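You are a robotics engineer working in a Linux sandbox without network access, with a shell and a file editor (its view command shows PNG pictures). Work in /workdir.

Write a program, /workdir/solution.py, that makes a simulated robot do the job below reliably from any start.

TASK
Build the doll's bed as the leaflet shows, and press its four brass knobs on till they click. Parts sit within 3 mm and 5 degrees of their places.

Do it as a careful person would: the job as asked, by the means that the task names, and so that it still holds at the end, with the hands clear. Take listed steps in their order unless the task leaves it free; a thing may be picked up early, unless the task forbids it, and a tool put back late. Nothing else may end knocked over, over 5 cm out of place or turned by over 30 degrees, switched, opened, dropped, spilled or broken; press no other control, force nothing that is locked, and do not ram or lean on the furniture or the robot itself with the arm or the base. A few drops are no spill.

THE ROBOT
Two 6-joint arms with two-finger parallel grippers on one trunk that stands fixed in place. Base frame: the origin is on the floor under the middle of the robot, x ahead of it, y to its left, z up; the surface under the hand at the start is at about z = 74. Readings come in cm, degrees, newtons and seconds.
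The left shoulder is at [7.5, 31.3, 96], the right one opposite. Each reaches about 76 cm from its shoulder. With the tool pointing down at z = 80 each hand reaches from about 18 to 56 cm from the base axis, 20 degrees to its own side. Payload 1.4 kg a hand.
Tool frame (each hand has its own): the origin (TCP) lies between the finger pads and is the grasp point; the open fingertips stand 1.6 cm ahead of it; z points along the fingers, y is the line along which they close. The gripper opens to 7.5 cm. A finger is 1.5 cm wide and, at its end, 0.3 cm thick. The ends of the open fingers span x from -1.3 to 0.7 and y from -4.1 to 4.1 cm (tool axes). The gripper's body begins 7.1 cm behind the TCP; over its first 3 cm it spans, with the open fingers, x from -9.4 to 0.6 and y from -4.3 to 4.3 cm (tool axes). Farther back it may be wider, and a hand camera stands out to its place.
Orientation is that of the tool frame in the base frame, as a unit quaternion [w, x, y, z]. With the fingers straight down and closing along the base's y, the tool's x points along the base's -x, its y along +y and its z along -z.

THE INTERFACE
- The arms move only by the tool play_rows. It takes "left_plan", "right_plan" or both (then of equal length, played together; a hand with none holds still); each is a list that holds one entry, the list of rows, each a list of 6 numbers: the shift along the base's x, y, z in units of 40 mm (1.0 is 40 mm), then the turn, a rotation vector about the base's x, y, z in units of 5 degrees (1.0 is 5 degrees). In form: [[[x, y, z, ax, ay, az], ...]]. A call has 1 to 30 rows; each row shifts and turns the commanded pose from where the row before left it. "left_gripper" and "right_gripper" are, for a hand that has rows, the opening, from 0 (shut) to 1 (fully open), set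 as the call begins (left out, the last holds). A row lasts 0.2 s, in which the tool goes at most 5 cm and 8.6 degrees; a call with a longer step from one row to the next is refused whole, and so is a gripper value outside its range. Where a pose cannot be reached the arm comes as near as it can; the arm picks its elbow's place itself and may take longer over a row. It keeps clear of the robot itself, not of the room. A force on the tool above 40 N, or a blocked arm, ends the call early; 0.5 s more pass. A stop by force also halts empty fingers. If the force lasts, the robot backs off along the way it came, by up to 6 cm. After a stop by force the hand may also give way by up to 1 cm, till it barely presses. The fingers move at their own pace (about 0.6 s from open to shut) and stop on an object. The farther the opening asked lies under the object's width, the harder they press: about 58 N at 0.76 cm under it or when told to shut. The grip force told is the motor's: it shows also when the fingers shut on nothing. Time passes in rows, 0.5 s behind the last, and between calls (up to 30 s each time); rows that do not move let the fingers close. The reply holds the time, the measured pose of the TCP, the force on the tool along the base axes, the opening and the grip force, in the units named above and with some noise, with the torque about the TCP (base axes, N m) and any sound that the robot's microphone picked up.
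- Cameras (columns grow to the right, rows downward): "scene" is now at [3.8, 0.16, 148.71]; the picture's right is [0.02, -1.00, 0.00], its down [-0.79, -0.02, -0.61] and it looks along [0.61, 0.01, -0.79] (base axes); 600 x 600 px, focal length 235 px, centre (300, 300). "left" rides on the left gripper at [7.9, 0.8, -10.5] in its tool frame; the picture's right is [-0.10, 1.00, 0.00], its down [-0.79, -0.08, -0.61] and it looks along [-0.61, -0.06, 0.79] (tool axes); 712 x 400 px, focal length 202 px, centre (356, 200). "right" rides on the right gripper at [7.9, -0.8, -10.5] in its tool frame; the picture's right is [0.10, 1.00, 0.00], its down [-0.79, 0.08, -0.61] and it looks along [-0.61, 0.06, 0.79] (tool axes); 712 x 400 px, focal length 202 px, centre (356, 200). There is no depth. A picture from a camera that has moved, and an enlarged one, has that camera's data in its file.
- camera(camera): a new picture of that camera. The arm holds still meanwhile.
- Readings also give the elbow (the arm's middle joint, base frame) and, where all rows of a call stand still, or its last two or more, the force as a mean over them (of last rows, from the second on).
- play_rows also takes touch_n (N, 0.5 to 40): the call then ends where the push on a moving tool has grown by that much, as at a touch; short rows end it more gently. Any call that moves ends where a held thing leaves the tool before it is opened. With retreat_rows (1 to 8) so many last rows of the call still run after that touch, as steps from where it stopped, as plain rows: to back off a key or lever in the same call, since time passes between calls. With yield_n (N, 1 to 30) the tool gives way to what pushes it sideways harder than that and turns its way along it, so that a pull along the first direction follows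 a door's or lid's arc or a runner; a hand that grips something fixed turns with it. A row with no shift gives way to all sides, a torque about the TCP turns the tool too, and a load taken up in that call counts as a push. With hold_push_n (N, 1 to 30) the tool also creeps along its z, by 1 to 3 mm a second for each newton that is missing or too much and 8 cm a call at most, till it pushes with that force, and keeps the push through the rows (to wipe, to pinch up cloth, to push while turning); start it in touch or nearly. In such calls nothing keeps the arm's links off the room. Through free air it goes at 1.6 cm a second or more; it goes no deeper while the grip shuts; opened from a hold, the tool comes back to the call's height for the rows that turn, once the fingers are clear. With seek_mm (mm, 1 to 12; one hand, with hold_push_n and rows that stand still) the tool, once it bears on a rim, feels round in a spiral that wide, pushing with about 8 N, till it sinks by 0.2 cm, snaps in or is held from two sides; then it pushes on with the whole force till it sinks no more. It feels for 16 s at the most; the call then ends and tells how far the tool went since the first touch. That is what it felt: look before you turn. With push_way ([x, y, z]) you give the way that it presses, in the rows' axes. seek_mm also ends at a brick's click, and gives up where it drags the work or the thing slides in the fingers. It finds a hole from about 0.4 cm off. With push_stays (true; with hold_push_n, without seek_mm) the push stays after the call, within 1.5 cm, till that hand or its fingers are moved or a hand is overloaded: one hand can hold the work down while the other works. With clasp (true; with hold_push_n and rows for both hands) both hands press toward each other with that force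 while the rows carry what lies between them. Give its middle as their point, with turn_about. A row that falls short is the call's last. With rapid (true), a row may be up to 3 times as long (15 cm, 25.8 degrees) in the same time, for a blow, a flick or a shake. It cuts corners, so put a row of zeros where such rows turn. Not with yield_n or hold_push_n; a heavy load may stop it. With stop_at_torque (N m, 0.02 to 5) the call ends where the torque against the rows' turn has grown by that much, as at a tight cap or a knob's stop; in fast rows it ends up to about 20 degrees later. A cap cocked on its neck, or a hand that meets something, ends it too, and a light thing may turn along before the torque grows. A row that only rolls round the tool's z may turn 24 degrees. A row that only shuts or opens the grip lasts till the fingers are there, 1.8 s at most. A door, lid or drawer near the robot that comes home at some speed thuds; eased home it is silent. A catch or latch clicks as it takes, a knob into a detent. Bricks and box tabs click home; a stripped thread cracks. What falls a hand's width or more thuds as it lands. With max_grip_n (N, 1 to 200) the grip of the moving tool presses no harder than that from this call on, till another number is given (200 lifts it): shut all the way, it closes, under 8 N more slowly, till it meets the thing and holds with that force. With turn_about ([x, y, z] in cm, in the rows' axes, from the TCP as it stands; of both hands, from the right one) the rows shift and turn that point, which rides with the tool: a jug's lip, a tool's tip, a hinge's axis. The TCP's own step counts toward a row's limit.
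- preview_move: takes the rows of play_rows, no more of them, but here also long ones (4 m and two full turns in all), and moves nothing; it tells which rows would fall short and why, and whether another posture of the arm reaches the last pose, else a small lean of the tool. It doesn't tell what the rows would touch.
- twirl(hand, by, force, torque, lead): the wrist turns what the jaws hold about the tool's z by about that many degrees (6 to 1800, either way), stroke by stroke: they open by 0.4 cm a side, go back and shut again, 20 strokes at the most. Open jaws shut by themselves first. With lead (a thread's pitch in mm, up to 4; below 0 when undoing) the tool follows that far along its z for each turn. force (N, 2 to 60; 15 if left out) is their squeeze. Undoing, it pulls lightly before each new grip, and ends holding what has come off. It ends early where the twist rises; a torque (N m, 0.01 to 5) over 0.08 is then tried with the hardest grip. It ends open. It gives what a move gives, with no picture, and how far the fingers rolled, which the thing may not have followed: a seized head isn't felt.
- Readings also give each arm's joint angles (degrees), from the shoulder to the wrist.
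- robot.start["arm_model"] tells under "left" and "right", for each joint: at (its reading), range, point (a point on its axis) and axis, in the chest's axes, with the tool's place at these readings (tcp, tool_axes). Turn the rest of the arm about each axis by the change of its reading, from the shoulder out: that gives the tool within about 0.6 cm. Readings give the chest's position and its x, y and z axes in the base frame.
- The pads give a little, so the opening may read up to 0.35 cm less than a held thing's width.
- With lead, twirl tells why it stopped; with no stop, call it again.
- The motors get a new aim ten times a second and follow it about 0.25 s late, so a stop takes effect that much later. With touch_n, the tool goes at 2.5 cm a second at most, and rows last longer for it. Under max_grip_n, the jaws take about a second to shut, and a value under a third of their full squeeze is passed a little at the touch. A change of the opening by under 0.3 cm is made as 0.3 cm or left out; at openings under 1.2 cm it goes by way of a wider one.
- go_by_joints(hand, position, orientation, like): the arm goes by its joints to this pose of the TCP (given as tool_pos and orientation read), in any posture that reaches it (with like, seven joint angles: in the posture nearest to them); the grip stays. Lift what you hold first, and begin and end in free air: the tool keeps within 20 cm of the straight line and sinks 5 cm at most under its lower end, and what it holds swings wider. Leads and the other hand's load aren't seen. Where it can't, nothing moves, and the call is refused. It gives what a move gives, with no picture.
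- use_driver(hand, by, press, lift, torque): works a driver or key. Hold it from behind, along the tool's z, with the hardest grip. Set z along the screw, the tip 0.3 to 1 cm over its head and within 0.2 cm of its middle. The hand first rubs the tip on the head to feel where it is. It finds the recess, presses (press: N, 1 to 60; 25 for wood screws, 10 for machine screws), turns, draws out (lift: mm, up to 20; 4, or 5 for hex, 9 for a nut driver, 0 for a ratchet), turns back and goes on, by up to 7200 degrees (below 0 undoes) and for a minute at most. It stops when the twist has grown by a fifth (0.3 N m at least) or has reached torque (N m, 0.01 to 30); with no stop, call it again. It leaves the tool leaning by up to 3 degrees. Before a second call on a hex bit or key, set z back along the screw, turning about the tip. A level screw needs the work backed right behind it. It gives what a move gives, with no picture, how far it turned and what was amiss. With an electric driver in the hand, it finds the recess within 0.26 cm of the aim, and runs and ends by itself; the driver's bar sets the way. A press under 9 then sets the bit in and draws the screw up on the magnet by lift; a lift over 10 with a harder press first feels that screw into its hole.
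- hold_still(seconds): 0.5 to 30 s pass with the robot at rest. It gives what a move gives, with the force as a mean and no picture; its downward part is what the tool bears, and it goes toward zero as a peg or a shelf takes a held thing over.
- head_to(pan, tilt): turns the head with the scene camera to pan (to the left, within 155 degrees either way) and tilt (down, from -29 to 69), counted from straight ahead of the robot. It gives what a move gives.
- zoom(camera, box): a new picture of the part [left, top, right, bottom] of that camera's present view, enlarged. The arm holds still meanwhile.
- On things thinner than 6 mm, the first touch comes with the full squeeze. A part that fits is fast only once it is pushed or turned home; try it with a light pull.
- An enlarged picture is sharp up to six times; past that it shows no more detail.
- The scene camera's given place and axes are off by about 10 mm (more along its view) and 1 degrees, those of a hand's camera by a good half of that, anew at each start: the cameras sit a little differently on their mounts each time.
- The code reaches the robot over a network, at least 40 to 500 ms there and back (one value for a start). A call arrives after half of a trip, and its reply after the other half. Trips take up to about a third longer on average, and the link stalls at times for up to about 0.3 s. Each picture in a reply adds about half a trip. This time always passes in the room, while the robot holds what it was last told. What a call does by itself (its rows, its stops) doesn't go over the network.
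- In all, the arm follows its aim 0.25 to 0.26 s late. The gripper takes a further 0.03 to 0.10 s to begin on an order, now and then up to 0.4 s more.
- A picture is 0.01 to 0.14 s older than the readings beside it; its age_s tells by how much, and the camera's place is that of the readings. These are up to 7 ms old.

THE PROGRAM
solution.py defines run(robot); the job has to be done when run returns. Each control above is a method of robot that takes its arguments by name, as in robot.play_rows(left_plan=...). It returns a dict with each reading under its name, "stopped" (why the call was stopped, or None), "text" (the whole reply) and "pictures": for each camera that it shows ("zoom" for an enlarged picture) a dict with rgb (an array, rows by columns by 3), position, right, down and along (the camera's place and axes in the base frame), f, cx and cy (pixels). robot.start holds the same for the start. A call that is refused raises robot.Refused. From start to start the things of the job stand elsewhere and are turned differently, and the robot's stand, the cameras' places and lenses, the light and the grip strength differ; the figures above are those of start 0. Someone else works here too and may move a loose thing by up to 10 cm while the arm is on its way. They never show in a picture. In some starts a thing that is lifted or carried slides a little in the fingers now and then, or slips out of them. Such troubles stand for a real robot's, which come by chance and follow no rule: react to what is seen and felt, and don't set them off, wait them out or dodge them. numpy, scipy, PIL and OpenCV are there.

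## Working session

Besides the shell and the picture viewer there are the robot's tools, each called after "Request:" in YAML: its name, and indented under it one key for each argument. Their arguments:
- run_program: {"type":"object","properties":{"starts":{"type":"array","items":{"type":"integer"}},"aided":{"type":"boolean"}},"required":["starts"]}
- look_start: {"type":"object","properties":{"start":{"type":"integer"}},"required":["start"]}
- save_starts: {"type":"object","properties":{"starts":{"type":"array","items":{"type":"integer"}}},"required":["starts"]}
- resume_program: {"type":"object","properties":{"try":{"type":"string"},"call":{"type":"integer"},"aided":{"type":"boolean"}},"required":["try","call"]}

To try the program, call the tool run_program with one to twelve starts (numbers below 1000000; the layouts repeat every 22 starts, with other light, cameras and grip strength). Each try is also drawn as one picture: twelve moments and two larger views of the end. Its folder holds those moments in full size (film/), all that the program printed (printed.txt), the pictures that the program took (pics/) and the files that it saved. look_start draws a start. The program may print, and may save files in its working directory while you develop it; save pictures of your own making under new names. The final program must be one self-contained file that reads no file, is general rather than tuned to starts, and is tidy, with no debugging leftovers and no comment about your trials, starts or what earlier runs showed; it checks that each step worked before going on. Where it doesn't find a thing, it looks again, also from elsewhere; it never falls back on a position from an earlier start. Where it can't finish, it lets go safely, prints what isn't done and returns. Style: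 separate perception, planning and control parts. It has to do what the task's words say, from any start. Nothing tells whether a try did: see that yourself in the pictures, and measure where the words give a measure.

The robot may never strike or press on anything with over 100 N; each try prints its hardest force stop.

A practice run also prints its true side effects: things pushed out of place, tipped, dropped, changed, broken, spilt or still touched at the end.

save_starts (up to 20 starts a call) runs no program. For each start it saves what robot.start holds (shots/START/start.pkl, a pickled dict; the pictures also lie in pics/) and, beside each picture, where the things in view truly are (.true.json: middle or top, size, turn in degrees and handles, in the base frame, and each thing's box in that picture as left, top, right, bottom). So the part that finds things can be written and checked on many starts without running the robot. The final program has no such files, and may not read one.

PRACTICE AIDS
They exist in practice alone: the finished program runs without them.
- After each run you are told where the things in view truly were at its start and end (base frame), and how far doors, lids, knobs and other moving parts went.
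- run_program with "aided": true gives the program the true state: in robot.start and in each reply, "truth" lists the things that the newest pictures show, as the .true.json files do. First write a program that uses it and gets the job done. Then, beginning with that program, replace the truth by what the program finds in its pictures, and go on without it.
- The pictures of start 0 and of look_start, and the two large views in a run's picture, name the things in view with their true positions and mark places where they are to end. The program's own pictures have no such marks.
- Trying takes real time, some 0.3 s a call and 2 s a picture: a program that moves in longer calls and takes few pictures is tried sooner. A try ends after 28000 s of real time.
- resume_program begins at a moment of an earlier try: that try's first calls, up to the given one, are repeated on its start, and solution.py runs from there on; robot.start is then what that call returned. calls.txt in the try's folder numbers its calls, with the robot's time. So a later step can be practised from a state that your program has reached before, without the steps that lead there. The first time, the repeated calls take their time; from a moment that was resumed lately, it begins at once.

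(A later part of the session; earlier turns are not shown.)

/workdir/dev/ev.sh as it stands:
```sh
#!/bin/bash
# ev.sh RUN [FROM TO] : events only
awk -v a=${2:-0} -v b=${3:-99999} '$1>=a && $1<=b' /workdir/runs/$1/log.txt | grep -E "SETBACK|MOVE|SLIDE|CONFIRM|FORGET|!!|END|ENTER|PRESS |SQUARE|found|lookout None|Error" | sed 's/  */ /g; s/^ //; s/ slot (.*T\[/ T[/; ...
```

View /workdir/runs/025_start53/film.png

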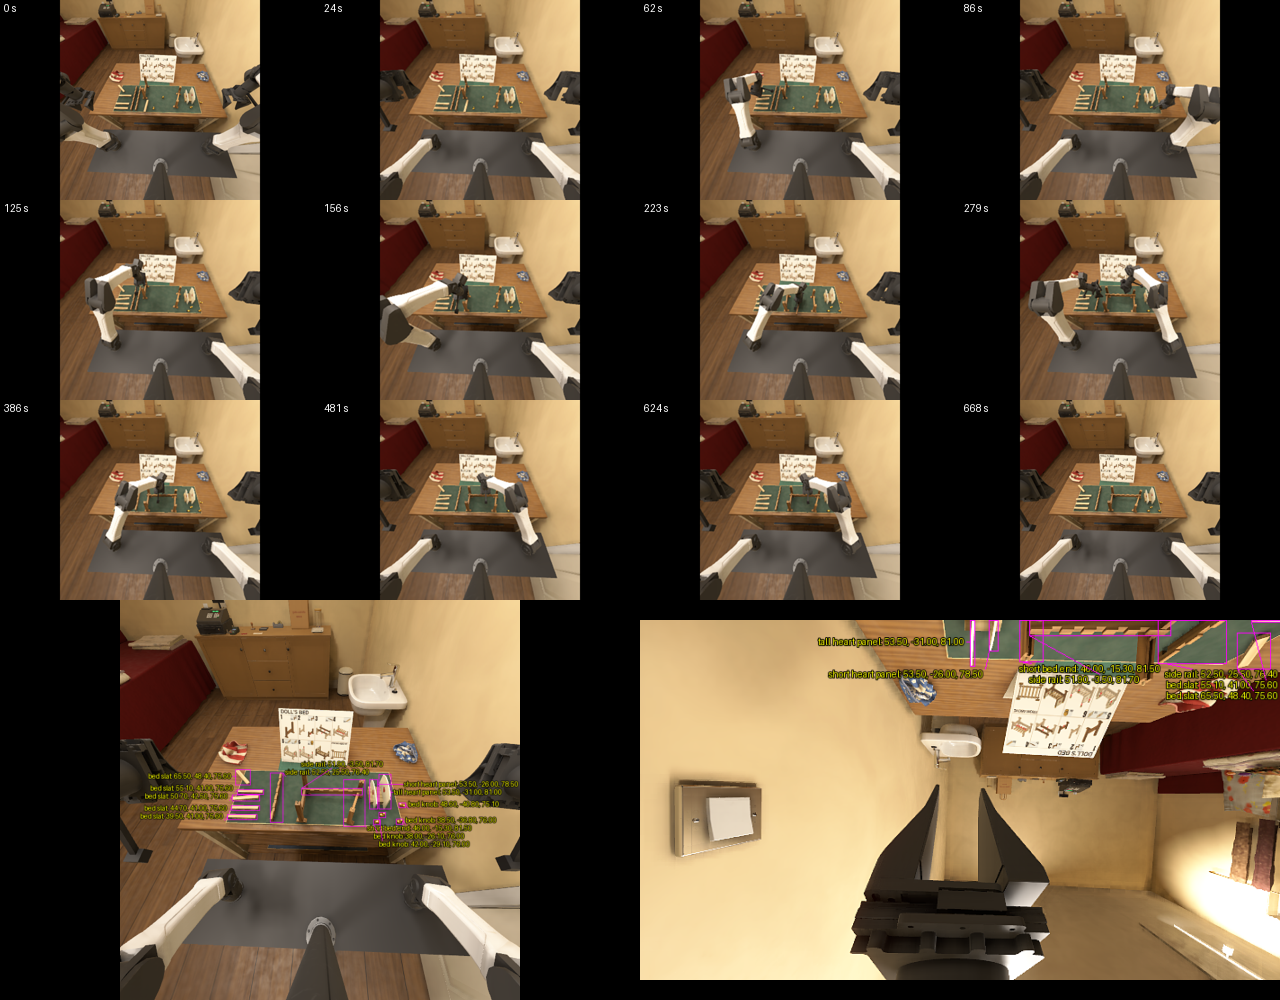

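```bash
cd /workdir; awk '$1>=17 && $1<=22' runs/025_start58/log.txt | cut -c1-330; echo; echo == 61; dev/ev.sh 025_start61 560 2000 170; echo == 63; dev/ev.sh 025_start63 100 2000 170
```

```text
  17   34.1 FIT#3 v1 q0.81 | tool 0.07,0.3  0.2s
  17   34.1  ---- fill tall end
  17   34.1   MOVE slat (39.93,20.44,74.90 y147.0 t0.0) -> park (38.21,46.49,75.10 y80.9 t0.0) left cost 4.2 rough False lean 15
  18   41.8    mv r 12 d [-19.31 -56.81   5.41   7.71  -1.37 -16.28] e [-1.09 -0.53  0.47 -0.29 -0.91 -0.58]
  19   46.5    mv l 17 d [-21.26  60.37  27.65 -45.12   3.59  18.48] e [ 0.34  0.32 -0.67  1.05  0.24  0.5 ]
  20   46.5     FIT#4 v1 q0.86 | tool 0.36,0.2  0.2s
  20   46.5    inspect True slat (44.29,17.22,76.40 y146.9 t180.0) moved 5.62,180 T[44.9, 17.2, 75.6] y-34.0 t0 d[ 0.61 -0.02 -0.05]
  20   46.5  ---- fill tall end
  20   46.5   MOVE knob (41.45,-9.39,76.00 y22.2 t89.0) -> park (38.59,-31.36,76.20 y-113.9 t90.0) right cost 3.5 rough False lean 14
  21   51.9    mv l 16 d [ 20.14 -60.01 -27.07  44.2   -3.95 -19.09] e [ 0.39 -0.48 -0.37 -0.08 -0.6   0.  ]
  22   58.1    mv r 25 d [ 35.57  71.58   7.63 -27.07 -14.19 -79.57] e [-0.21 -0.28  0.16 -0.38 -0.19 -0.13]

== 61
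592 CONFIRM True short end (45.7,-14.8 y-0.5) T[45.7, -15.7, 81.5] y89.0 t0
592 MOVE slat (64.4,38.5 y50.3) -> slat 3 (45.8,-1.3,81.2 y-0.4) left cost 2.2 lean 42
FT 664 CONFIRM True slat 3 (46.0,-1.2,81.1 y-0.6 t0.3) T[46.1, -2.3, 82.0] y179.0 t0
664 MOVE tall panel (53.5,-34.5,75.5 y-0.5) -> tall panel (46.0,12.2,82.3 y-0.6) right cost 2.1 lean 62
791 SETBACK the tall panel doesn't go in
818 SETBACK the tall panel doesn't go back in its holder
848 SETBACK the tall panel doesn't go back in its holder
899 SETBACK the tall panel doesn't go back in its holder
928 SETBACK the tall panel doesn't go back in its holder
958 SETBACK the tall panel doesn't go back in its holder
983 SETBACK the tall panel doesn't go back in its holder
983 END undone ["the tall panel isn't in", "the short panel isn't in"]
== 63
121 CONFIRM True short end (46.0,-15.5 y-0.3) T[46.7, -14.8, 81.5] y-90.0 t0
121 MOVE rail (51.9,24.5 y179.6) -> park (47.3,-2.2,75.1 y-4.3) left cost 5.1 lean 15
137 MOVE rail (47.3,-2.2 y-4.3) -> far rail (51.8,-2.1,79.3 y89.7) right cost 2.1 lean 30
T 179 CONFIRM False far rail (51.8,-2.1,80.1 y89.5 t3.2) T[46.7, 12.0, 83.5] y-90.0 t0
185 SLIDE [0. 0.3 0. ] [-0.0 0.0 1.5 -0.1 0.0 0.0]
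197 CONFIRM True far rail (51.8,-2.0,79.3 y89.5 t0.9) T[46.7, 12.1, 83.5] y-90.0 t0
197 SQUARE short end right -0.3
232 CONFIRM True short end (46.1,-15.4 y-0.1) T[46.9, -14.8, 81.5] y-90.0 t0
232 MOVE rail (69.0,29.1 y173.3) -> park (47.4,22.3,75.1 y3.1) left cost 5.2 lean 30
250 MOVE rail (47.4,22.3 y-176.9) -> near rail (40.5,-2.2,79.3 y-89.6) left cost 1.7 lean 0
FT 414 CONFIRM True near rail (40.3,-2.0,79.2 y90.2 t0.4) T[46.7, 12.2, 83.5] y-89.0 t0
414 MOVE slat (44.1,40.0 y89.4) -> slat 5 (46.1,7.6,81.1 y0.6) left cost 0.9 lean 15
439 SETBACK the slat or its joint isn't where it should show
447 SETBACK the slat stuck in its joint
453 FORGET knob (37.1,32.2,76.0 y-67.5 t90.0)
453 FORGET slat (46.1,5.8,86.8 y0.7 t1.5)
453 found ['slat(51.4,5.6 y2.6)', 'knob(38.5,32.0,76.0 y164.8 t85.2)']
453 MOVE slat (48.2,46.8 y90.8) -> slat 5 (46.2,7.6,81.2 y-0.4) left cost 1.0 lean 30
476 SETBACK the slat or its joint isn't where it should show
484 SETBACK the slat stuck in its joint
490 MOVE slat (46.1,6.5,86.2 y-2.8 t1.2) -> slat 5 (46.1,7.5,81.1 y0.5) left cost 0.8 lean 14
497 SETBACK the fingers didn't get the slat
502 MOVE slat (45.2,7.0,86.2 y2.2 t1.2) -> slat 5 (46.0,7.5,81.1 y0.8) left cost 0.8 lean 14
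508 SETBACK the fingers didn't get the slat
514 MOVE slat (44.7,7.0,86.2 y2.1 t1.2) -> slat 5 (46.1,7.6,81.1 y-0.0) left cost 0.8 lean 14
520 SETBACK the fingers didn't get the slat
525 MOVE slat (44.7,7.0,86.2 y2.1 t1.2) -> slat 5 (46.0,7.5,81.1 y0.7) left cost 0.8 lean 14
531 SETBACK the fingers didn't get the slat
532 END undone ["the slat 5 isn't in", "the slat 1 isn't in"]
```

```bash
cd /workdir; cat src/b_models.py; sed -n 1,175p src/g_plan.py
```

```text
# ======================================================================================
# Models of the parts (x along a part, z up, origin under its middle) and of the bed
# ======================================================================================

BOARD_HALF, BOARD_THICK, BOARD_RIM = np.array([18.0, 44.0]), 0.9, 0.4
END_SPACING, RAIL_X, RAIL_Z = 27.0, 5.8, 4.43
BAR_BOTTOM, NOTCH_FLOOR, BAR_TOP, PANEL_Z = 3.38, 5.85, 7.35, 7.45
SLAT_PITCH, SLAT_Z, TOOTH, SLOT_FLOOR = 4.8, 6.28, 2.66, 2.4
PEG_X, PEG_HEIGHT, KNOB_MIDDLE = 8.55, 0.7, 1.7
KNOB_BULK = np.array([0, 0, -0.3])
HOLDER_FLOOR, ARCH_HALF = 0.6, 6.7
POST_TOP = {"tall": 16.56, "short": 12.56}
PANELS = {"tall panel": (8.9, 11.1, 3.95), "short panel": (4.9, 6.08, 1.45)}  # shoulder, top, heart's tip


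def ring(radius, z, normal, sides=16):
    points = lathe([(radius, z)], sides)
    return [(points[k - 1], points[k], normal) for k in range(sides)]


def end_solid(top):
    notch_in, notch_out = RAIL_X - 0.68, RAIL_X + 0.68
    half = [box(8.0, 9.6, -1.1, 1.1, 1.0, top),
            box(7.4, 8.0, 0.37, 1.1, 1.0, top),
            box(7.4, 8.0, -1.1, -0.37, 1.0, top),
            box(7.4, 8.0, -0.37, 0.37, 1.0, PANEL_Z),
            prism([(-2.6, 0), (2.6, 0), (2.6, 0.45), (1.1, 1), (-1.1, 1), (-2.6, 0.45)], 0, 7.4, 9.6),
            prism([(notch_out, NOTCH_FLOOR), (7.4, NOTCH_FLOOR), (7.4, BAR_TOP), (notch_out + 0.15, BAR_TOP),
                   (notch_out, BAR_TOP - 0.15)], 1, -0.6, 0.6),
            lathe([(0.3, top), (0.3, top + 0.55), (0.19, top + PEG_HEIGHT)], 16) + (PEG_X, 0, 0)]
    side = [(notch_in, NOTCH_FLOOR), (notch_in, BAR_TOP - 0.15), (notch_in - 0.15, BAR_TOP)]
    bar = [box(-7.4, 7.4, -0.6, 0.6, BAR_BOTTOM, NOTCH_FLOOR),
           prism(side + [(-x, z) for x, z in side], 1, -0.6, 0.6)]
    bulk = mirrored([box(7.4, 9.6, -1.1, 1.1, 0, top), half[4], half[6]])
    return Solid(mirrored(half) + bar, bulk=bulk + [box(-7.4, 7.4, -0.6, 0.6, BAR_BOTTOM, BAR_TOP)])


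def rail_solid():
    def tooth(x0, x1, bevel):
        return prism([(x0, 2.4), (x1, 2.4), (x1, 2.85), (x1 - bevel, 3), (x0 + 0.15, 3), (x0, 2.85)],
                     1, -0.6, 0.6)

    half = [box(14.18, 15.2, -0.6, 0.6, 0, 1.5), tooth(1.07, SLAT_PITCH - 1.07, 0.15),
            tooth(SLAT_PITCH + 1.07, 2 * SLAT_PITCH - 1.07, 0.15), tooth(2 * SLAT_PITCH + 1.07, 15.2, 0)]
    return Solid(mirrored(half) + [box(-12.82, 12.82, -0.6, 0.6, 0, 1.5),
                                   box(-15.2, 15.2, -0.6, 0.6, 1.5, 2.4)])


def slat_solid():
    boss = [(-4.92, 0), (4.92, 0), (5.12, 0.3), (5.12, 0.6), (-5.12, 0.6), (-5.12, 0.3)]
    return Solid([box(-7, 7, -1, 1, 0.6, 1.5), prism(boss, 1, -1, 1)])


def panel_solid(shoulder, top, heart_tip):
    arch = [(ARCH_HALF * np.cos(a), shoulder + (top - shoulder) * np.sin(a))
            for a in np.linspace(0, np.pi, 17)]
    plate = [(-7.7, 0), (7.7, 0), (7.9, 0.25), (7.9, shoulder), (-7.9, shoulder), (-7.9, 0.25)]
    lobe = [(0, 0)] + [(0.72 + 0.85 * np.cos(a), 2.13 + 0.85 * np.sin(a))
                       for a in np.radians(np.linspace(-41, 148, 9))]
    heart = [((sx * a[0], 0.302 * sy, heart_tip + a[1]), (sx * b[0], 0.302 * sy, heart_tip + b[1]),
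              (0, sy, 0)) for a, b in zip(lobe, lobe[1:]) for sx in (-1, 1) for sy in (-1, 1)]
    pieces = [prism(plate, 1, -0.3, 0.3), prism(arch, 1, -0.3, 0.3)]
    return Solid(pieces, heart, bulk=pieces)


def knob_solid():
    """The knob has its origin in the middle of the ball and its hole toward -z."""
    base = [(0.95, 0), (0.95, 0.4), (0.7, 0.7)]
    ball = [(0.7, 0.7), (1.1, 1.3), (1.1, 2.1), (0.8, 2.6), (0.02, 2.8)]
    return Solid([lathe(profile, 32) - (0, 0, KNOB_MIDDLE) for profile in (base, ball)],
                 ring(0.33, -KNOB_MIDDLE, -EZ) + ring(0.803, 2.603 - KNOB_MIDDLE, EZ, 32), sharp=60)


def board_solid():
    """The board has its origin in the middle of the felt."""
    (x, y), (a, b) = BOARD_HALF, BOARD_HALF - BOARD_RIM
    felt = [(-a, -b, 0), (a, -b, 0), (a, b, 0), (-a, b, 0)]
    return Solid([box(-x, x, -y, y, -BOARD_THICK, 0)],
                 [(felt[k - 1], felt[k], (0, 0, 1)) for k in range(4)], spacing=0.25)


def holder_solid():
    return Solid(mirrored([box(-5, 5, 2.9, 4.5, 0.6, 2.8)], 1)
                 + [box(-5, 5, -2.1, 2.1, 0.6, 2.8), box(-5, 5, -4.5, 4.5, 0, 0.6)])


SOLIDS = {"tall end": end_solid(POST_TOP["tall"]), "short end": end_solid(POST_TOP["short"]),
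          "rail": rail_solid(), "slat": slat_solid(), "knob": knob_solid(),
          **{kind: panel_solid(*heights) for kind, heights in PANELS.items()},
          "holder": holder_solid(), "board": board_solid(),
          "felt": Solid([prism(box(-1, 1, -1, 1, 0, 0)[::2, :2] * (BOARD_HALF - BOARD_RIM), 2, -0.05, 0)],
                        spacing=0.25)}

COUNTS = {"tall end": 1, "short end": 1, "tall panel": 1, "short panel": 1, "slat": 5, "rail": 2, "knob": 4}

# The ways in which a part can lie, as turns about its own x axis, the usual one first.
ROLLS = {"end": (0, 90), "panel": (0, 90), "slat": (0, 90, -90, 180), "rail": (0, 90, -90),
         "knob": (90, 0, 162), "holder": (0,)}


def family(kind):
    return kind.split()[-1]


def nearest_roll(kind, pose):
    return max(ROLLS[family(kind)], key=lambda roll: pose.R[2] @ rot(EX, roll)[2])


def resting(kind, R, x, y, floor):
    """The pose in which a part with these axes rests on a floor, its middle over (x, y)."""
    solid = SOLIDS[kind]
    middle = R @ solid.centre
    return Pose((x - middle[0], y - middle[1], floor - (solid.corners @ R[2]).min()), R)


# ======================================================================================
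# Planning: reach, clearance, routes and the order of moves
# ======================================================================================

class Carry:
    """One pick and put: the tool's pose at the pick, and the part's pose when let go."""

    def __init__(self, part, arm, grasp, pick, release, cost):
        self.part, self.arm, self.grasp, self.pick, self.release = part, arm, grasp, pick, release
        self.cost, self.settled = cost, None


def cheapest(carries):
    return min((carry for carry in carries if carry), key=lambda carry: carry.cost, default=None)


def gap_between(part, bodies):
    balls = part.solid.balls
    return (box_gaps(part.pose(balls[:, :3]), bodies) - balls[:, 3]).min()


def stacked(poses):
    return np.array([pose.p for pose in poses]), np.array([pose.R for pose in poses])


def chained(a, b):
    """Each pose of one stack chained with each of another."""
    return (a[0][..., None, :] + np.einsum("...ij,nj->...ni", a[1], b[0]), a[1][..., None, :, :] @ b[1])


class Planner:
    LIFT, LOW_LIFT, FALL = 5.0, 2.8, 0.2
    PLAY = 0.55
    LOW_MARGIN, HIGH_MARGIN = np.array([4, 4, 15, 4, 4, 4]), np.array([4, 4, 9, 4, 4, 4])
    TRANSIT_GAP = 2.2
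    BEAM = screen((-6, 6, -10, 10, 0, 70))  # along the scene camera's line of sight

    def __init__(self, world):
        self.world = world
        behind = BOARD_HALF[0] + 2
        keep_out = screen((behind, 70, -25, 25, -1, 8), (behind + 2, 70, -25, 25, -1, 27),
                          (behind + 2, 70, -80, 80, -1, 4), (-60, 70, -100, -70, -1, 100))
        self.fixtures = [Frame(Pose(), world.board, keep_out),
                         Frame(Pose(), None, screen(*(np.transpose(b).ravel() for b in TRUNK_BOXES)))]
        self.slots = []

    def obstacles(self, *without):
        return [thing for thing in self.world.things if thing not in without] + self.fixtures

    def last_slot(self, kind):
        return [slot for slot in self.slots if slot.kind == kind][-1]

    def ghosts(self, slots):
        """The parts that the bed still lacks, as bodies in their places."""
        return [Frame(slot.pose, None, SOLIDS[slot.kind]) for slot in slots if slot.part is None]

    def _gaps(self, centres, radii, obstacles, floor):
        """Least distance of each set of balls from the obstacles and from what they stand on."""
        flat = centres.reshape(-1, 3)
        low, high = flat.min(0), flat.max(0)
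        near = [body for body in obstacles if norm(np.clip(middle := body.pose(body.solid.centre), low, high) - middle)
                < body.solid.radius + 10]
        gaps = box_gaps(centres, near)
        if floor:
            table = centres[..., 2] - self.world.board.pose.p[2] + BOARD_THICK
            gaps = np.minimum(gaps, np.minimum(table, box_gaps(centres, [self.world.board])) + 0.15)
        return (gaps - radii).min(-1)

    def clearance(self, arm, q, opening, obstacles, load=None, floor=True):
        """Least gap of the arm at these readings; its bulkier parts count as larger than they are."""
        places, axes = arm.calibration.chain(q)
        hand = gripper_balls(opening)
        hand[:, 3] += 0.5 * (hand[:, 2] < -4.5)
        if load is not None:
            hand = np.vstack([hand, np.c_[load.local(load.solid.balls[:, :3]), load.solid.balls[:, 3]]])
        sets = [(places[-1], axes[-1], hand)] + [(places[k], axes[k], balls + (0, 0, 0, 1))
                                                 for k, balls in LINK_BALLS.items()]
        centres = np.concatenate([p[..., None, :] + balls[:, :3] @ np.swapaxes(R, -1, -2) for p, R, balls in sets], -2)
        return self._gaps(centres, np.concatenate([balls[:, 3] for *_, balls in sets]), obstacles, floor)

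    def _strain(self, arm, q):
        room = np.minimum(q - arm.linkage.low - self.LOW_MARGIN, arm.linkage.high - self.HIGH_MARGIN - q)
        room = np.nan_to_num(room, nan=-1).min(-1)
        return np.where(room > 0, ramp(room, 14, 0), np.inf)

    def rate(self, arm, p, R, opening, width, rise, obstacles=None):
        """Cost of coming down by `rise` to each tool pose and closing there; without obstacles, an estimate."""
        cost = np.full(p.shape[:-1], np.inf)
        corners = box(-0.5, 0.6, -opening / 2, opening / 2, TIP_Z, TIP_Z)[::2]
        corners = np.vstack([corners, box(-9.8, 0.6, -4.9, 4.9, -5.4, -5.4)[::2], (12, 0, -10.5)])
        lowest = p[..., 2] + (R[..., 2, :] @ corners.T).min(-1)
        pick = (lowest > floor_at(self.world.board, p[..., 0], p[..., 1]) - 0.9 * (obstacles is not None)) & (R[..., 2, 2] < 0.3)
        p, R = p[pick], R[pick]
        qs = [arm.calibration.solve(p + EZ * rise * share, R) for share in (0, 1)]
        own = np.maximum(*(self._strain(arm, q) for q in qs))
        own += ramp(np.linalg.norm(p - arm.linkage.base, axis=1), 40, 70) + np.nan_to_num(ramp(qs[0][:, 2], 50, 37))
        within = np.isfinite(own)
        if obstacles is not None and within.any():
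            low, high = (q[within] for q in qs)
            gap = self.clearance(arm, np.array([low, (2 * low + high) / 3, high]), opening, obstacles).min(0)
            gap = np.minimum(gap, self.clearance(arm, low, width, []))
            own[within] += np.where(gap > 0.2, 2 * ramp(gap, 0.55, 0.2), np.inf)
        cost[pick] = own
        return cost

    def options(self, arm, kind, grasps, poses, rise, obstacles=None, picking=False):
        """For each pose of a part and each grasp: the least cost, and the symmetry that gives it."""
        turns, extra = zip(*symmetries(kind))
        p, R = chained(chained(stacked(poses), stacked(turns)),
                       stacked([grasp.approach if picking else grasp.local for grasp in grasps]))
        jaws = [((grasp.span if picking else grasp.width) + 2 * self.PLAY, grasp.width) for grasp in grasps]
        cost = np.zeros(p.shape[:-1])
        for jaw in set(jaws):
            same = np.all(np.equal(jaws, jaw), 1)
            cost[..., same] = self.rate(arm, p[:, :, same], R[:, :, same], *jaw, rise, obstacles)
        cost += np.array(extra)[:, None]
        return cost.min(1), cost.argmin(1)

    def picks(self, part, arm, grasps, obstacles, rise=LIFT):
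        """The grasps that can take a part as it lies, each with its cost and tool pose, best first."""
        if not grasps:
            return []
        cost, turn = self.options(arm, part.kind, grasps, [part.pose], rise, obstacles, picking=True)
        turns = symmetries(part.kind)
        return sorted(((c + grasp.cost, grasp, part.pose @ turns[k][0] @ grasp.approach)
                       for c, k, grasp in zip(cost[0], turn[0], grasps) if np.isfinite(c)), key=first)

    def _carry(self, part, arm, picks, pose, rise, obstacles):
        if not picks:
            return None
        put, turn = self.options(arm, part.kind, [grasp for _, grasp, _ in picks], [pose], rise, obstacles)
        k = np.argmin(total := put[0] + [cost for cost, _, _ in picks])
        release = pose @ symmetries(part.kind)[turn[0, k]][0]
        return Carry(part, arm, *picks[k][1:], release, total[k]) if np.isfinite(total[k]) else None

    @staticmethod
    def _grasps(part, rough):
        return (rough_grasps if rough else grasps_of)(part.kind, nearest_roll(part.kind, part.pose))

    def direct(self, part, slot, rough=False, ghosts=(), exact=True):
        """The cheapest way of taking a part to its slot in one grip, or None."""
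        if rough and part.kind == "knob":
            return None
        grasps = self._grasps(part, rough)
        at_pick, at_put = (self.obstacles(*w) + list(ghosts) if exact else None for w in ((), (part,)))
        return cheapest(self._carry(part, arm, self.picks(part, arm, grasps, at_pick), slot.pose,
                                    HOVER[part.kind], at_put) for arm in self.world.arms)

    def handle(self, part, ghosts=()):
        """The best grasp on a part of the bed, to press it or to shift it; or None."""
        grasps, obstacles = grasps_of(part.kind), self.obstacles()
        if part.kind == "knob":
            grasps = pressing_grasps()
        elif part.kind == "rail":
            grasps, obstacles = straddling_grasps(), self.obstacles(part)
        return cheapest(Carry(part, arm, grasp, tool, part.pose, cost) for arm in self.world.arms for cost, grasp, tool
                        in self.picks(part, arm, grasps, obstacles + list(ghosts), self.LOW_LIFT)[:1])

    def room_before(self, kind):
        """What the bed takes up on the felt by the time that parts of a kind have their turn."""
        if family(kind) == "end" or kind == "rail" and self.slots[1].part is None:
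            return self.ghosts(self.slots[:{"tall end": 0, "short end": 1, "rail": 2}[kind]])
        middle = self.slots[0].pose.toward(self.slots[1].pose, 0.5)
        return [Frame(middle, None, screen((-9.6, 9.6, -16.1, 16.1, 0, 7.5)))] + self.ghosts(self.slots[:2])

    def _spots(self, part, obstacles, count=300):
        """Free places on the felt, each as the pose of letting go, the pose after, and a cost."""
        random, board, solid = np.random.default_rng(0), self.world.board.pose, part.solid
        roll = nearest_roll(part.kind, part.pose)
        if part.kind == "knob":
            rolls, count = [(90, 90)], count // 2
        elif part.family == "end" or roll == 0:
            rolls = [(0, 0)]
```

```bash
cd /workdir; cat src/e_world.py; sed -n 1,254p src/f_grasps.py | grep -n "class Slot" 
```

```text
# ======================================================================================
# Perception: the model of the world, kept up to date by looks
# ======================================================================================

class ArmModel:
    """Where one arm, its fingers and its camera truly stand."""

    def __init__(self, drive, picture):
        self.drive, self.side, self.linkage = drive, drive.side, drive.linkage
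        self.calibration = Calibration(self.linkage)
        self.tool = Frame(self.linkage.pose(drive.q))
        self.camera = Frame(self.tool.pose.inv @ camera_pose(picture), self.tool)
        self.fingers = {s: Frame(Pose(), self.tool, solid) for s, solid in FINGER_SOLIDS.items()}
        self.links = {k: Frame(Pose(), None, solid) for k, solid in LINK_SCREENS.items()}
        self.bodies = [*self.fingers.values(), *self.links.values(),
                       *(Frame(Pose(), self.fingers[s], solid) for s, solid in FINGER_FEET.items()),
                       Frame(Pose(), self.tool, PALM), Frame(Pose(), self.tool, CAMERA_MOUNT)]
        self.update()

    def update(self):
        self.q, self.opening = self.drive.q, self.drive.reading("width")
        places, axes = self.calibration.chain(self.q)
        self.tool.local = Pose(places[-1], axes[-1])
        for k, link in self.links.items():
            link.local = Pose(places[k], axes[k])
        for side, finger in self.fingers.items():
            finger.local = Pose((0, side * self.opening / 2, 0))

    def fit_camera(self, pictures):
        """Finds how the camera sits on the hand from the open fingers in its pictures."""
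        views = [View(picture, self.camera) for picture in pictures]
        fit = Fit(views, self.fingers.values(), {self.camera: freedom(0.6, 0.4)}, spacing=5)
        fit.search()
        fit.refine((5, 3, 2))


class World:
    """The board, the parts, the arms and the cameras. Places count from the board as first seen."""

    BOARD_LEVEL = 74.9
    WORK_AREA = box(-25, 23, -56, 62, -1, 5)
    BED_ROOM = box(-10, 10, -16, 16, 0, 14)
    POOR = 0.35

    def __init__(self, link, drives):
        self.link = link
        self.start_pictures = link.readings["pictures"]
        self.arms = [ArmModel(drive, self.start_pictures[drive.side]) for drive in drives]
        self.scene = Frame(camera_pose(self.start_pictures["scene"]))
        cameras = {"scene": self.scene, **{arm.side: arm.camera for arm in self.arms}}
        self.wide = {name: View(self.start_pictures[name], camera) for name, camera in cameras.items()}
        self.board = Frame(Pose(), None, SOLIDS["board"])
        self.bed = Frame(Pose())
        self.parts, self.holder, self.felt = [], None, {}

    def update(self):
        for arm in self.arms:
            arm.update()

    @property
    def things(self):
        return self.parts + [self.holder] * (self.holder is not None)

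    @property
    def screens(self):
        return [body for arm in self.arms for body in arm.bodies]

    def loose(self, kind=None):
        return [part for part in self.parts if part.slot is None and kind in (None, part.kind)]

    def missing(self, kind):
        return COUNTS[kind] - sum(part.kind == kind for part in self.parts)

    def held(self, body):
        return any(body.rides_on(arm.tool) for arm in self.arms)

    def forget(self, part):
        self.parts.remove(part)
        if part.slot:
            part.slot.part = None

    # ---- pictures ---------------------------------------------------------------------

    def _window(self, name, points, most):
        """The part of a camera's picture that holds these points; None where it is most of it."""
        wide = self.wide[name]
        points = points[wide.shows(points, -60)]
        if not len(points):
            return None
        pixels = np.clip(wide.project(points)[0], 0, wide.size)
        half = max(np.max(np.ptp(pixels, axis=0) / wide.size), 1 / most) * wide.size / 2
        middle = np.clip((pixels.min(0) + pixels.max(0)) / 2, half, wide.size - half)
        return np.r_[middle - half, middle + half] if half[0] < 0.4 * wide.size[0] else None

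    def scene_view(self, points):
        return View(self.link.picture("scene", self._window("scene", points, 6)), self.scene)

    def hand_view(self, arm, points=np.zeros((0, 3))):
        self.update()
        return View(self.link.picture(arm.side, self._window(arm.side, points, 3.5)), arm.camera)

    def overview(self, wide):
        """The whole work area, put together from enlargements of the scene camera."""
        strips = [self.board.pose(box(-25, 23, y, y + 43, -1, 5)) for y in (-57, -19, 19)]
        return mosaic([wide] + [self.link.picture("scene", self._window("scene", strip, 6)) for strip in strips],
                      self.scene)

    # ---- finding ----------------------------------------------------------------------

    def first_survey(self):
        """Finds the board, fits the scene camera to it, and finds the parts."""
        wide = self.link.picture("scene")
        green = green_view(wide, self.scene)
        self.board.local = guess_board(green, self.BOARD_LEVEL)
        free = {self.board: on_table(1.5, 1.5), self.scene: freedom((0, 0, 1.2), 1.0)}
        fit = Fit([green], [Frame(Pose(), self.board, SOLIDS["felt"])], free)
        fit.search()
        fit.refine((4, 3))
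        view = self.overview(wide)
        if Fit([view], [self.board], free).refine((8, 5, 3)).quality() < 0.5:
            return False
        self.find_missing(view)
        for end in self.loose("tall end"):
            end.local = nearest_twin(end.kind, end.pose, self.board.pose)
        free = {thing: thing.doubt for thing in self.things}
        Fit([view], self.things + [self.board], {**free, self.scene: freedom(0.3, 0.2)}, self.screens).refine()
        return True

    def survey(self):
        """Checks everything in an overview, and looks for the parts that aren't where they were."""
        view = self.overview(self.link.picture("scene"))
        self._follow_board(view)
        for end in [part for part in self.parts if part.slot and part.family == "end"]:
            self._follow_end(end, view)
        for part in self._strays(self.fit([view], {self.bed: on_table(0.1, 0.3)}), 10):
            self.forget(part)
        self.find_missing(view, every_way=True)

    def _follow_board(self, view):
        """If the board has slid, so has what lies on it."""
        self.update()
        before = self.board.pose
        fit = Fit([view], [self.board], {self.board: on_table(0.5, 0.7)}, self.things + self.screens)
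        fit.search()
        if fit.refine().quality() < 0.5 or max(before.gap_to(self.board.pose)) < 0.2:
            fit.undo()
        for frame in self.things + [self.bed]:
            if frame.parent is None and floor_at(self.board, *frame.pose.p[:2]) == self.BOARD_LEVEL:
                frame.local = self.board.pose @ before.inv @ frame.local

    def _follow_end(self, end, view):
        """Looks for an end of the bed ever farther from where it stood; if it is gone, forgets it."""
        bodies, screens = [part for part in self.parts if part.rides_on(end)], self.things + self.screens
        as_known = Fit([view], bodies, {end: end.doubt}, screens).refine()
        as_known.undo()
        if as_known.seen(end) < 40 or as_known.quality(end) > 0.7:
            return
        for shift, turn in ((0.4, 1.5), (1.5, 5), (4, 12)):
            fit = Fit([view], bodies, {end: on_table(shift, turn)}, screens)
            fit.search()
            if fit.refine().quality(end) > 0.7:
                return
            fit.undo()
        if as_known.quality(end) < 0.3:
            self.forget(end)

    def _strays(self, fit, points):
        """The loose parts that should show in a fit's views but don't."""
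        return [part for part in self.loose()
                if part.parent is None and fit.seen(part) >= points and fit.quality(part) < self.POOR]

    def _finder(self, view):
        if view.camera not in self.felt:
            self.felt[view.camera] = felt_colour(view, self.board)
        return Finder(view, self.board, self.things + self.screens, self.felt[view.camera])

    def find_missing(self, view, every_way=False):
        """Looks through one view for the parts whose places aren't known."""
        self.update()
        finder = self._finder(view)
        if not any(map(self.missing, COUNTS)) and self.holder:
            return
        low, high = self.WORK_AREA[0], self.WORK_AREA[-1]
        places = self.board.pose(np.mgrid[low[0]:high[0]:0.55, low[1]:high[1]:0.55, 0:1].reshape(3, -1).T)
        places = places[view.shows(places, -20)][:, :2]
        for usual in (True, False) if every_way else (True,):
            for kind in filter(self.missing, COUNTS):
                rolls = ROLLS[family(kind)][:1] if usual else ROLLS[family(kind)][1:2]
                if usual or kind != "knob":
                    self.parts += finder.find(kind, self.missing(kind), places, rolls)
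        panels = [part.pose for part in self.loose() if part.family == "panel" and part.pose.tilt < 20]
        if self.holder is None and len(panels) == 2:
            middle = (panels[0].p + panels[1].p) / 2
            self.holder = Part("holder", flat_pose(*middle[:2], self.board.pose.p[2], panels[0].yaw))

    # ---- tracking ---------------------------------------------------------------------

    def fit(self, views, suspects=None):
        """Fits the model to new views, and teaches the arms' calibrations by it.

        `suspects` are frames that may be off by more than usual. The bed keeps its shape
        unless it is one of them.
        """
        self.update()
        suspects = suspects or {}
        for part in self.parts:
            if part.slot and part.family != "end" and not self.held(part):
                part.place(nearest_twin(part.kind, part.slot.pose, part.pose), part.parent)
        arms = [arm for arm in self.arms if any(view.camera is arm.camera for view in views)]
        things = [thing for thing in self.things if thing in suspects or not self.held(thing) and any(
            view.shows(thing.pose(thing.solid.balls[:, :3])).any() for view in views)]
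        free = {thing: thing.doubt for thing in things if thing.slot is None or self.bed in suspects}
        free.update({self.bed: on_table(0.1, 0.3), self.scene: freedom(0.06, 0.04), **suspects})
        free.update({arm.tool: arm.calibration.doubt(arm.q) for arm in arms})
        scene, fit = self.scene.local, Fit(views, things + [self.board], free, self.things + self.screens)
        for arm in arms:
            fit.search_for(arm.tool, [body for body in fit.bodies if not self.held(body)],
                           [view for view in views if view.camera is arm.camera])
        for frame in suspects:
            fit.search_for(frame, [thing for thing in things if thing.rides_on(frame)])
        if fit.refine((7, 4, 3)).quality() < self.POOR:
            fit.undo()
        else:
            for arm in arms:
                slot = fit.slots[arm.tool]
                arm.calibration.learn(arm.q, arm.tool.pose, fit.covariance[slot, slot])
        self.scene.local = scene
        self.update()
        return fit

    def look(self, arm, suspects=None):
        """Fits the model to a hand's picture, and has a survey settle what doesn't fit."""
        view = self.hand_view(arm)
        if self._strays(self.fit([view], suspects), 30):
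            self.survey()
        return view

    def study(self, arm, focus, suspects=None):
        """Looks closely at points of the bed: from the hand, the head, and the other hand if it keeps watch."""
        views = [self.hand_view(arm), self.scene_view(np.vstack([focus, self.bed.pose(self.BED_ROOM)]))]
        for other in self.arms:
            about = (focus[:, None] + box(-1, 1, -1, 1, -1, 1) * (2 if other is arm else 5)).reshape(-1, 3)
            if (self._window(arm.side, about, 3.5) is not None if other is arm
                    else self.wide[other.side].shows(focus, 20).all()):
                views.append(self.hand_view(other, about))
        return self.fit(views, {self.bed: on_table(0.2, 0.6), **(suspects or {})})

    def inspect(self, part, arm):
        """Looks from a hand how a loose part lies; returns whether it is still there."""
        about = part.corners(2.5)
        self.parts.remove(part)
        views = [self.hand_view(arm)]
        self.fit(views)
        views += [self.hand_view(arm, about)] if part.kind == "knob" else []
        finder = self._finder(views[-1])
        as_known, afresh = finder.weigh(part.kind, part.pose), finder.identify(part.kind, part.pose)
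        merit, pose = afresh if afresh[0] > as_known[0] + 0.04 * (part.kind != "knob") else as_known
        if merit < 0.5:
            self.find_missing(views[0])
            return False
        part.local, tilting = pose, on_edge(part.kind, pose, self.board)
        views += [self.scene_view(about)] if tilting else []
        Fit(views, [part], {part: looseness(part.kind, pose, tilting)}, self.things + self.screens, 5).refine((7, 4, 3))
        part.set_loose(part.pose)
        self.parts.append(part)
        return True

    def check_grip(self, part, arm):
        """Looks how a bar lies in the fingers, if need be all along its length; returns how far off it is."""
        view, planned = self.hand_view(arm), part.local
        best = (self.fit([view], {part: part.doubt}).quality(part) + 0.1, part.local)
        for along in np.arange(-0.9, 0.91, 0.12) * part.solid.high[0] if best[0] < 0.76 else ():
            part.local = planned @ Pose(EX * along)
            fit = Fit([view], [part], {part: part.doubt * 2}, self.things + self.screens)
            fit.search(tries=900)
            best = max(best, (fit.refine().quality(), part.local), key=first)
        part.local = best[1]
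        return planned.gap_to(part.local)[0]

    def confirm(self, part, slot, arm):
        """Looks whether a part that was let go sits in its slot; if so, it joins the bed."""
        on_end = part.family in ("panel", "knob")
        part.place(part.pose, slot.supports[0].part if on_end else self.bed)
        part.slot = slot.part = None
        tilt = 6 if part.kind == "knob" else np.degrees(0.7 / part.solid.radius)
        leeway = on_table(0.3, 2) if part.family == "end" else freedom((0.15, 0.15, 0.5), (tilt, tilt, tilt / 3))
        dragged = {support.part: on_table(0.15, 1) for support in slot.supports if part.kind == "rail"}
        fit = self.study(arm, part.corners(), {part: leeway, **dragged})
        quality, stances = fit.quality(part), slot.stances(part.pose)
        if len(stances) > 1 or not slot.holds(part.pose) and part.family != "end":
            rivals = []
            for pose in [part.pose] + stances:
                part.place(pose, part.parent)
                rival = Fit(fit.views, [part], {part: leeway * 0.15}, self.things + self.screens).refine((4, 3))
                rivals.append((rival.quality() + 0.08 * (pose in stances), part.local))
            quality, part.local = max(rivals, key=first)
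        if quality < 0.45 or not slot.holds(part.pose):
            part.set_loose(part.pose)
            return False
        part.place(nearest_twin(part.kind, part.pose, slot.pose), part.parent)
        part.slot, slot.part = slot, part
        part.doubt = on_table(0.1, 0.35) if part.family == "end" else freedom(0.06, np.degrees(0.05 / part.solid.radius))
        return True
153:class Slot:
```

```bash
cd /workdir; cat src/f_grasps.py
```

```text
# ======================================================================================
# Planning: grasps, and the places of the parts in the bed
# ======================================================================================

class Grasp:
    """The tool's pose in a part's frame, and the part's width between the fingers.

    In a rough grasp the tool comes to another pose, `approach`, and the part turns as it is gripped.
    """

    def __init__(self, local, width, cost, approach=None, span=None):
        self.local, self.width, self.cost, self.rough = local, width, cost, approach is not None
        self.approach, self.span = approach or local, span or width


def leaning(lean, yaw=0):
    """Tool axes that point down; a lean above zero lowers the camera's side."""
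    return rot(EZ, yaw) @ rot(EY, 180 - lean)


def pinch(point, R, pad=(-0.3, 0, 0.5)):
    """The tool pose that brings a spot between the pads to a point."""
    return Pose(point - R @ pad, R)


def bar_grasps(section, alongs, leans, foot, reach, yaws=(0,)):
    """Grasps from above on a bar along x; the fingers end `foot` over its underside."""
    y0, y1, z0 = section
    for along, lean, yaw in itertools.product(alongs, leans, yaws):
        tool = pinch(np.array([along, (y0 + y1) / 2, 0]), leaning(lean, yaw), (-0.2, 0, 0.9))
        z, front, back = FINGER_CUTS[:3, :3].T
        lowest = tool(np.c_[np.r_[front, back], np.zeros(6), np.r_[z, z]])[:, 2].min()
        yield Grasp(tool.shifted(EZ * (z0 + foot - lowest)), y1 - y0, (lean / 45) ** 2 + (along / reach) ** 2)


def knob_grasps(pad, cost):
    """Grasps across a knob's ball from all round, `pad` ahead of the tool's origin."""
    return [Grasp(pinch(np.zeros(3), leaning(lean), (-0.1, 0, pad)), 2.2, cost + 0.3 * (lean / 90) ** 2)
            for lean in range(-180, 180, 15)]


def grasps_of(kind, roll=0, foot=None):
    """The grasps on a part; for slats and rails, those from the side that lies on top."""
    solid, leans = SOLIDS[kind], (-30, -15, 0, 15, 30, 42)
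    if kind in ("slat", "rail"):
        lying = Pose(R=rot(EX, roll))
        corners = lying(solid.corners)
        section = corners[:, 1].min(), corners[:, 1].max(), corners[:, 2].min()
        alongs = (0, -2, 2, -3.6, 3.6) if kind == "slat" else (0, -2.4, 2.4, -5, 5, -7.2, 7.2)
        foot = foot or (0.8 if np.ptp(corners[:, 2]) > 1.8 else 0.35)
        upright = bar_grasps(section, alongs, leans, foot, solid.high[0] / 2, (0, 180) if roll % 180 else (0,))
        return [Grasp(lying.inv @ grasp.local, grasp.width, grasp.cost) for grasp in upright]
    if kind == "knob":
        return knob_grasps(1.0, 0)
    if family(kind) == "panel":
        shoulder, top, _ = PANELS[kind]
        return [Grasp(pinch(np.array([x, 0, shoulder + (top - shoulder) * np.sqrt(1 - (x / ARCH_HALF) ** 2) - 1.0]),
                            leaning(lean)), 0.6, (lean / 60) ** 2 + (x / 6) ** 2)
                for x in (0, -2, 2, -4, 4) for lean in (-45, -30, -15, 0, 15, 30, 42, 52, 62, 72, 82)]
    post = np.array([-8.5, 0, POST_TOP[kind.split()[0]] - 1.4])
    return [*bar_grasps((-0.6, 0.6, BAR_BOTTOM), (0, 2.5), leans, 1.4, 6),
            *(Grasp(pinch(post, leaning(lean, yaw)), 2.2, 1 + (lean / 45) ** 2)
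              for yaw in (0, 90, 180, 270) for lean in (-60, -45, -30, -15, 0, 15, 30, 45, 60))]


def rough_grasps(kind, roll):
    """Grasps askew or shallow, for parts that lie too far off or too close to something for a square one."""
    grasps = []
    if kind == "knob":
        grasps += knob_grasps(1.3, 2)
        for twist, half, lean, pad in itertools.product(range(30, 151, 30), (0, 180), (-15, 0, 15, 30), (1.05, 1.3)):
            tool = pinch(KNOB_BULK / 2, leaning(90) @ rot(EZ, twist + half) @ rot(EY, -lean), (-0.1, 0, pad))
            grasps.append(Grasp(tool, 2.8, 3 + (lean / 45) ** 2 + 8 * (pad - 1.05), tool, 3.2))
    elif kind in ("slat", "rail"):
        grasps += [Grasp(grasp.local, grasp.width, 2 + 3 * grasp.cost)
                   for grasp in grasps_of(kind, roll, BOARD_THICK + 0.25)]
        up = rot(EX, roll)[2]
        for grasp, (twist, slant) in itertools.product(grasps_of(kind, roll), (
                (0, 10), (0, -10), (0, 20), (0, -20), (20, 0), (-20, 0), (35, 0), (-35, 0), (35, 10), (-35, 10),
                (35, -10), (-35, -10))):
            tool = grasp.local.turned(rot(up, twist) @ rot(EX, slant), grasp.local((-0.2, 0, 0.9)))
            span = grasp.width + abs(twist) / 14
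            grasps.append(Grasp(grasp.local, grasp.width, grasp.cost + 1 + abs(twist) / 12 + abs(slant) / 6,
                                tool.shifted(up * abs(slant) * span * 0.006), span))
    return grasps


def pressing_grasps():
    """Deep grasps on an upright knob; at a slight lean the push goes through the wrist."""
    return [Grasp(pinch(np.zeros(3), leaning(lean), (-0.3, 0, 0.5)), 2.2, ((lean - 10) / 12) ** 2)
            for lean in (0, 5, 10, 15, 20, 27, 35)]


def straddling_grasps():
    """The fingertips in the slats' slots on both sides of a rail's tooth, just over their floors."""
    section = (-TOOTH / 2, TOOTH / 2, SLOT_FLOOR)
    return list(bar_grasps(section, (-SLAT_PITCH / 2, SLAT_PITCH / 2), (-30, -15, 0, 15, 30), 0.2, 9, (90,)))


def symmetries(kind):
    """Turns under which a part looks the same, each with a cost; the tall end best keeps its facing."""
    return [(Pose(R=rot(EZ, yaw)), 4.0 * (kind == "tall end" and yaw > 0))
            for yaw in range(0, 360, 15 if kind == "knob" else 180)]


def nearest_twin(kind, pose, to):
    """The pose among a part's symmetric ones that is turned least from another."""
    if kind == "knob":
        return Pose(pose.p, swing(to.R[:, 2], pose.R[:, 2]) @ to.R)
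    return min((pose @ turn for turn, _ in symmetries(kind)), key=lambda twin: twin.gap_to(to)[1])


def spanning(a, b):
    """The level pose midway between two points, with x from the first to the second."""
    return flat_pose(*(a + b) / 2, np.degrees(np.arctan2(b[1] - a[1], b[0] - a[0])))


# Heights over its seat at which a part could first touch the bed, and at which it enters its joint.
TOP = {"tall end": 0.0, "short end": 0.0, "rail": 3.0, "slat": 1.2, "knob": PEG_HEIGHT,
       "tall panel": POST_TOP["tall"] - PANEL_Z, "short panel": POST_TOP["short"] - PANEL_Z}
ENTRY = {**TOP, "rail": 2.8, "slat": 0.6}
HOVER = {kind: height + 2.2 for kind, height in TOP.items()}

# How far the corners of a part that counts as seated may be off, along its axes.
SEATED = {"tall end": (1.0, 1.0, 0.3), "short end": (0.8, 0.3, 0.3), "rail": (0.3, 0.35, 0.35),
          "slat": (0.3, 0.3, 0.35), "knob": (0.4, 0.4, 0.55), **dict.fromkeys(PANELS, (0.4, 0.45, 0.4))}


def key_points(*rows):
    """Rows of a point and its tolerances along the same axes; a point off the middle has a twin."""
    rows = np.array([(*point, *tolerance) for point, tolerance in rows], float)
    return np.vstack([rows, (rows * (-1, -1, 1, 1, 1, 1))[rows[:, :2].any(1)]])


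# What counts in lining up: the points that meet the joint, and one above them for the tilt.
FINGER_KEYS = key_points(((0, 1.5, 0.8), (0.2, 0.16, 0.18)), ((0, 0, -8), (0.6, 0.4, 9)))
JOINT_KEYS = {"tall end": key_points(((RAIL_X, 0, 0), (0.3, 0.08, 0.12)), ((0, 0, 7), (9, 0.2, 9))),
              "short end": key_points(((RAIL_X, 0, 0), (0.07, 0.06, 0.12)), ((0, 0, 7), (9, 0.15, 9))),
              "rail": key_points(((END_SPACING / 2, 0, 0), (0.09, 0.1, 0.17)), ((0, 0, 3), (9, 0.15, 9))),
              "slat": key_points(((5.1, 0, 0), (0.11, 0.1, 0.2)), ((0, 0, 3), (9, 0.17, 9))),
              "knob": key_points(((0, 0, -KNOB_MIDDLE), (0.05, 0.05, 0.17)), ((0, 0, 3), (0.25, 0.25, 9))),
              **{kind: key_points(((7.8, 0, 0), (0.1, 0.04, 0.18)), ((0, 0, 10), (9, 0.3, 9))) for kind in PANELS}}


def joint_points(kind, pose):
    """The points at which a part at this pose meets its joint."""
    keys = JOINT_KEYS[kind]
    return pose(keys[keys[:, 5] < 1, :3])


class Slot:
    """One place in the bed: a point of the part that carries it, or the span between those of two."""

    def __init__(self, name, kind, supports, offset):
        self.name, self.kind, self.supports, self.offset = name, kind, supports, offset
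        self.part = None
        self.top, self.entry, self.hover = TOP[kind], ENTRY[kind], HOVER[kind]

    @property
    def actual(self):
        return self.pose if self.part is None else self.part.pose

    @property
    def bearings(self):
        return [support.actual @ self.offset for support in self.supports] or [self.offset]

    @property
    def pose(self):
        bearings = self.bearings
        return bearings[0] if len(bearings) == 1 else spanning(*(bearing.p for bearing in bearings))

    @property
    def gate(self):
        """The pose on its way down at which the part enters its joint."""
        return self.pose.shifted(EZ * self.entry)

    def stances(self, pose):
        """The ways in which a part that was let go at about this pose may rest here."""
        return [nearest_twin(self.kind, self.pose, pose)]

    def guides(self, pose):
        """Whether a part at this pose lies in the slot, but has yet to be slid home."""
        return False

    def holds(self, pose):
        """Whether a part at this pose sits in the slot."""
        seat, corners = nearest_twin(self.kind, self.pose, pose), SOLIDS[self.kind].box()
        return bool(np.all(np.abs((pose(corners) - seat(corners)) @ seat.R) < SEATED[self.kind]))


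class RailSlot(Slot):
    """In the ends' notches a rail may ride on a bar, till it is slid to where its own notch meets that bar."""

    RIDE = NOTCH_FLOOR - RAIL_Z

    @property
    def gate(self):
        """The rail aims at the short end, which is the lighter one to take along to the right spacing."""
        return Pose(self.bearings[0].p, self.pose.R) @ Pose((END_SPACING / 2, 0, self.entry))

    def _offsets(self, pose):
        """How far a rail's joints with the short and the tall end are from their seats."""
        seat = self.pose
        joints = joint_points(self.kind, nearest_twin(self.kind, pose, seat))[::-1]
        return (joints - [bearing.p for bearing in self.bearings]) @ seat.R

    def stances(self, pose):
        along = self._offsets(pose)[:, 0].mean()
        riding = [Pose((along, 0, (short + tall) / 2), rot(EY, np.degrees((short - tall) / END_SPACING)))
                  for short, tall in self.RIDE * np.array([(0, 1), (1, 0), (1, 1)])]
        return [nearest_twin(self.kind, self.pose @ stance, pose) for stance in [Pose()] + riding]

    def guides(self, pose):
        return pose.tilt < 15 and bool(np.all(np.abs(self._offsets(pose) - EZ * self.RIDE / 2) < (2.5, 0.45, 1.2)))

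    def slide(self, pose):
        """The shift that takes a rail a little past its seat on the first bar that it rides on, or None."""
        along = [x for x, _, z in self._offsets(pose) if z > self.RIDE - 0.35]
        return -np.copysign(min(abs(along[0]) + 0.3, 0.6), along[0]) * self.pose.R[:, 0] if along else None


def skew(slot):
    """How far the part in a slot stands to one side of it."""
    return slot.pose.inv(slot.part.pose.p)[0]


def level_with_slot(part):
    """Where a part of the bed that was shifted comes down again."""
    return flat_pose(*part.pose.p[:2], part.slot.pose.p[2], part.pose.yaw)


def holder_slot(kind, pose):
    """The place in the holder from which a panel was taken."""
    slot = Slot("holder", kind, [], flat_pose(*pose.p, pose.yaw))
    slot.top = slot.entry = SOLIDS["holder"].high[2] - HOLDER_FLOOR
    slot.hover = slot.top + 2.2
    return slot


def bed_slots(site):
    """The slots in the leaflet's order, for a bed about a site whose y points to the tall end."""
    tall = Slot("tall end", "tall end", [], site @ Pose(EY * END_SPACING / 2))
    short = Slot("short end", "short end", [tall], Pose(-EY * END_SPACING))
    ends = {"tall": tall, "short": short}
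    rails = [RailSlot(f"{side} rail", "rail", [short, tall], Pose((x, 0, RAIL_Z)))
             for side, x in (("far", RAIL_X), ("near", -RAIL_X))]
    slats = [Slot(f"slat {k + 3}", "slat", rails[::-1], Pose((k * SLAT_PITCH, 0, SLAT_Z - RAIL_Z)))
             for k in (2, -2, 1, -1, 0)]
    panels = [Slot(f"{name} panel", f"{name} panel", [end], Pose(EZ * PANEL_Z)) for name, end in ends.items()]
    knobs = [Slot(f"{side} knob of the {name} end", "knob", [end], Pose((x, 0, POST_TOP[name] + KNOB_MIDDLE)))
             for side, x in (("far", PEG_X), ("near", -PEG_X)) for name, end in ends.items()]
    return [tall, short] + rails + slats + panels + knobs
```

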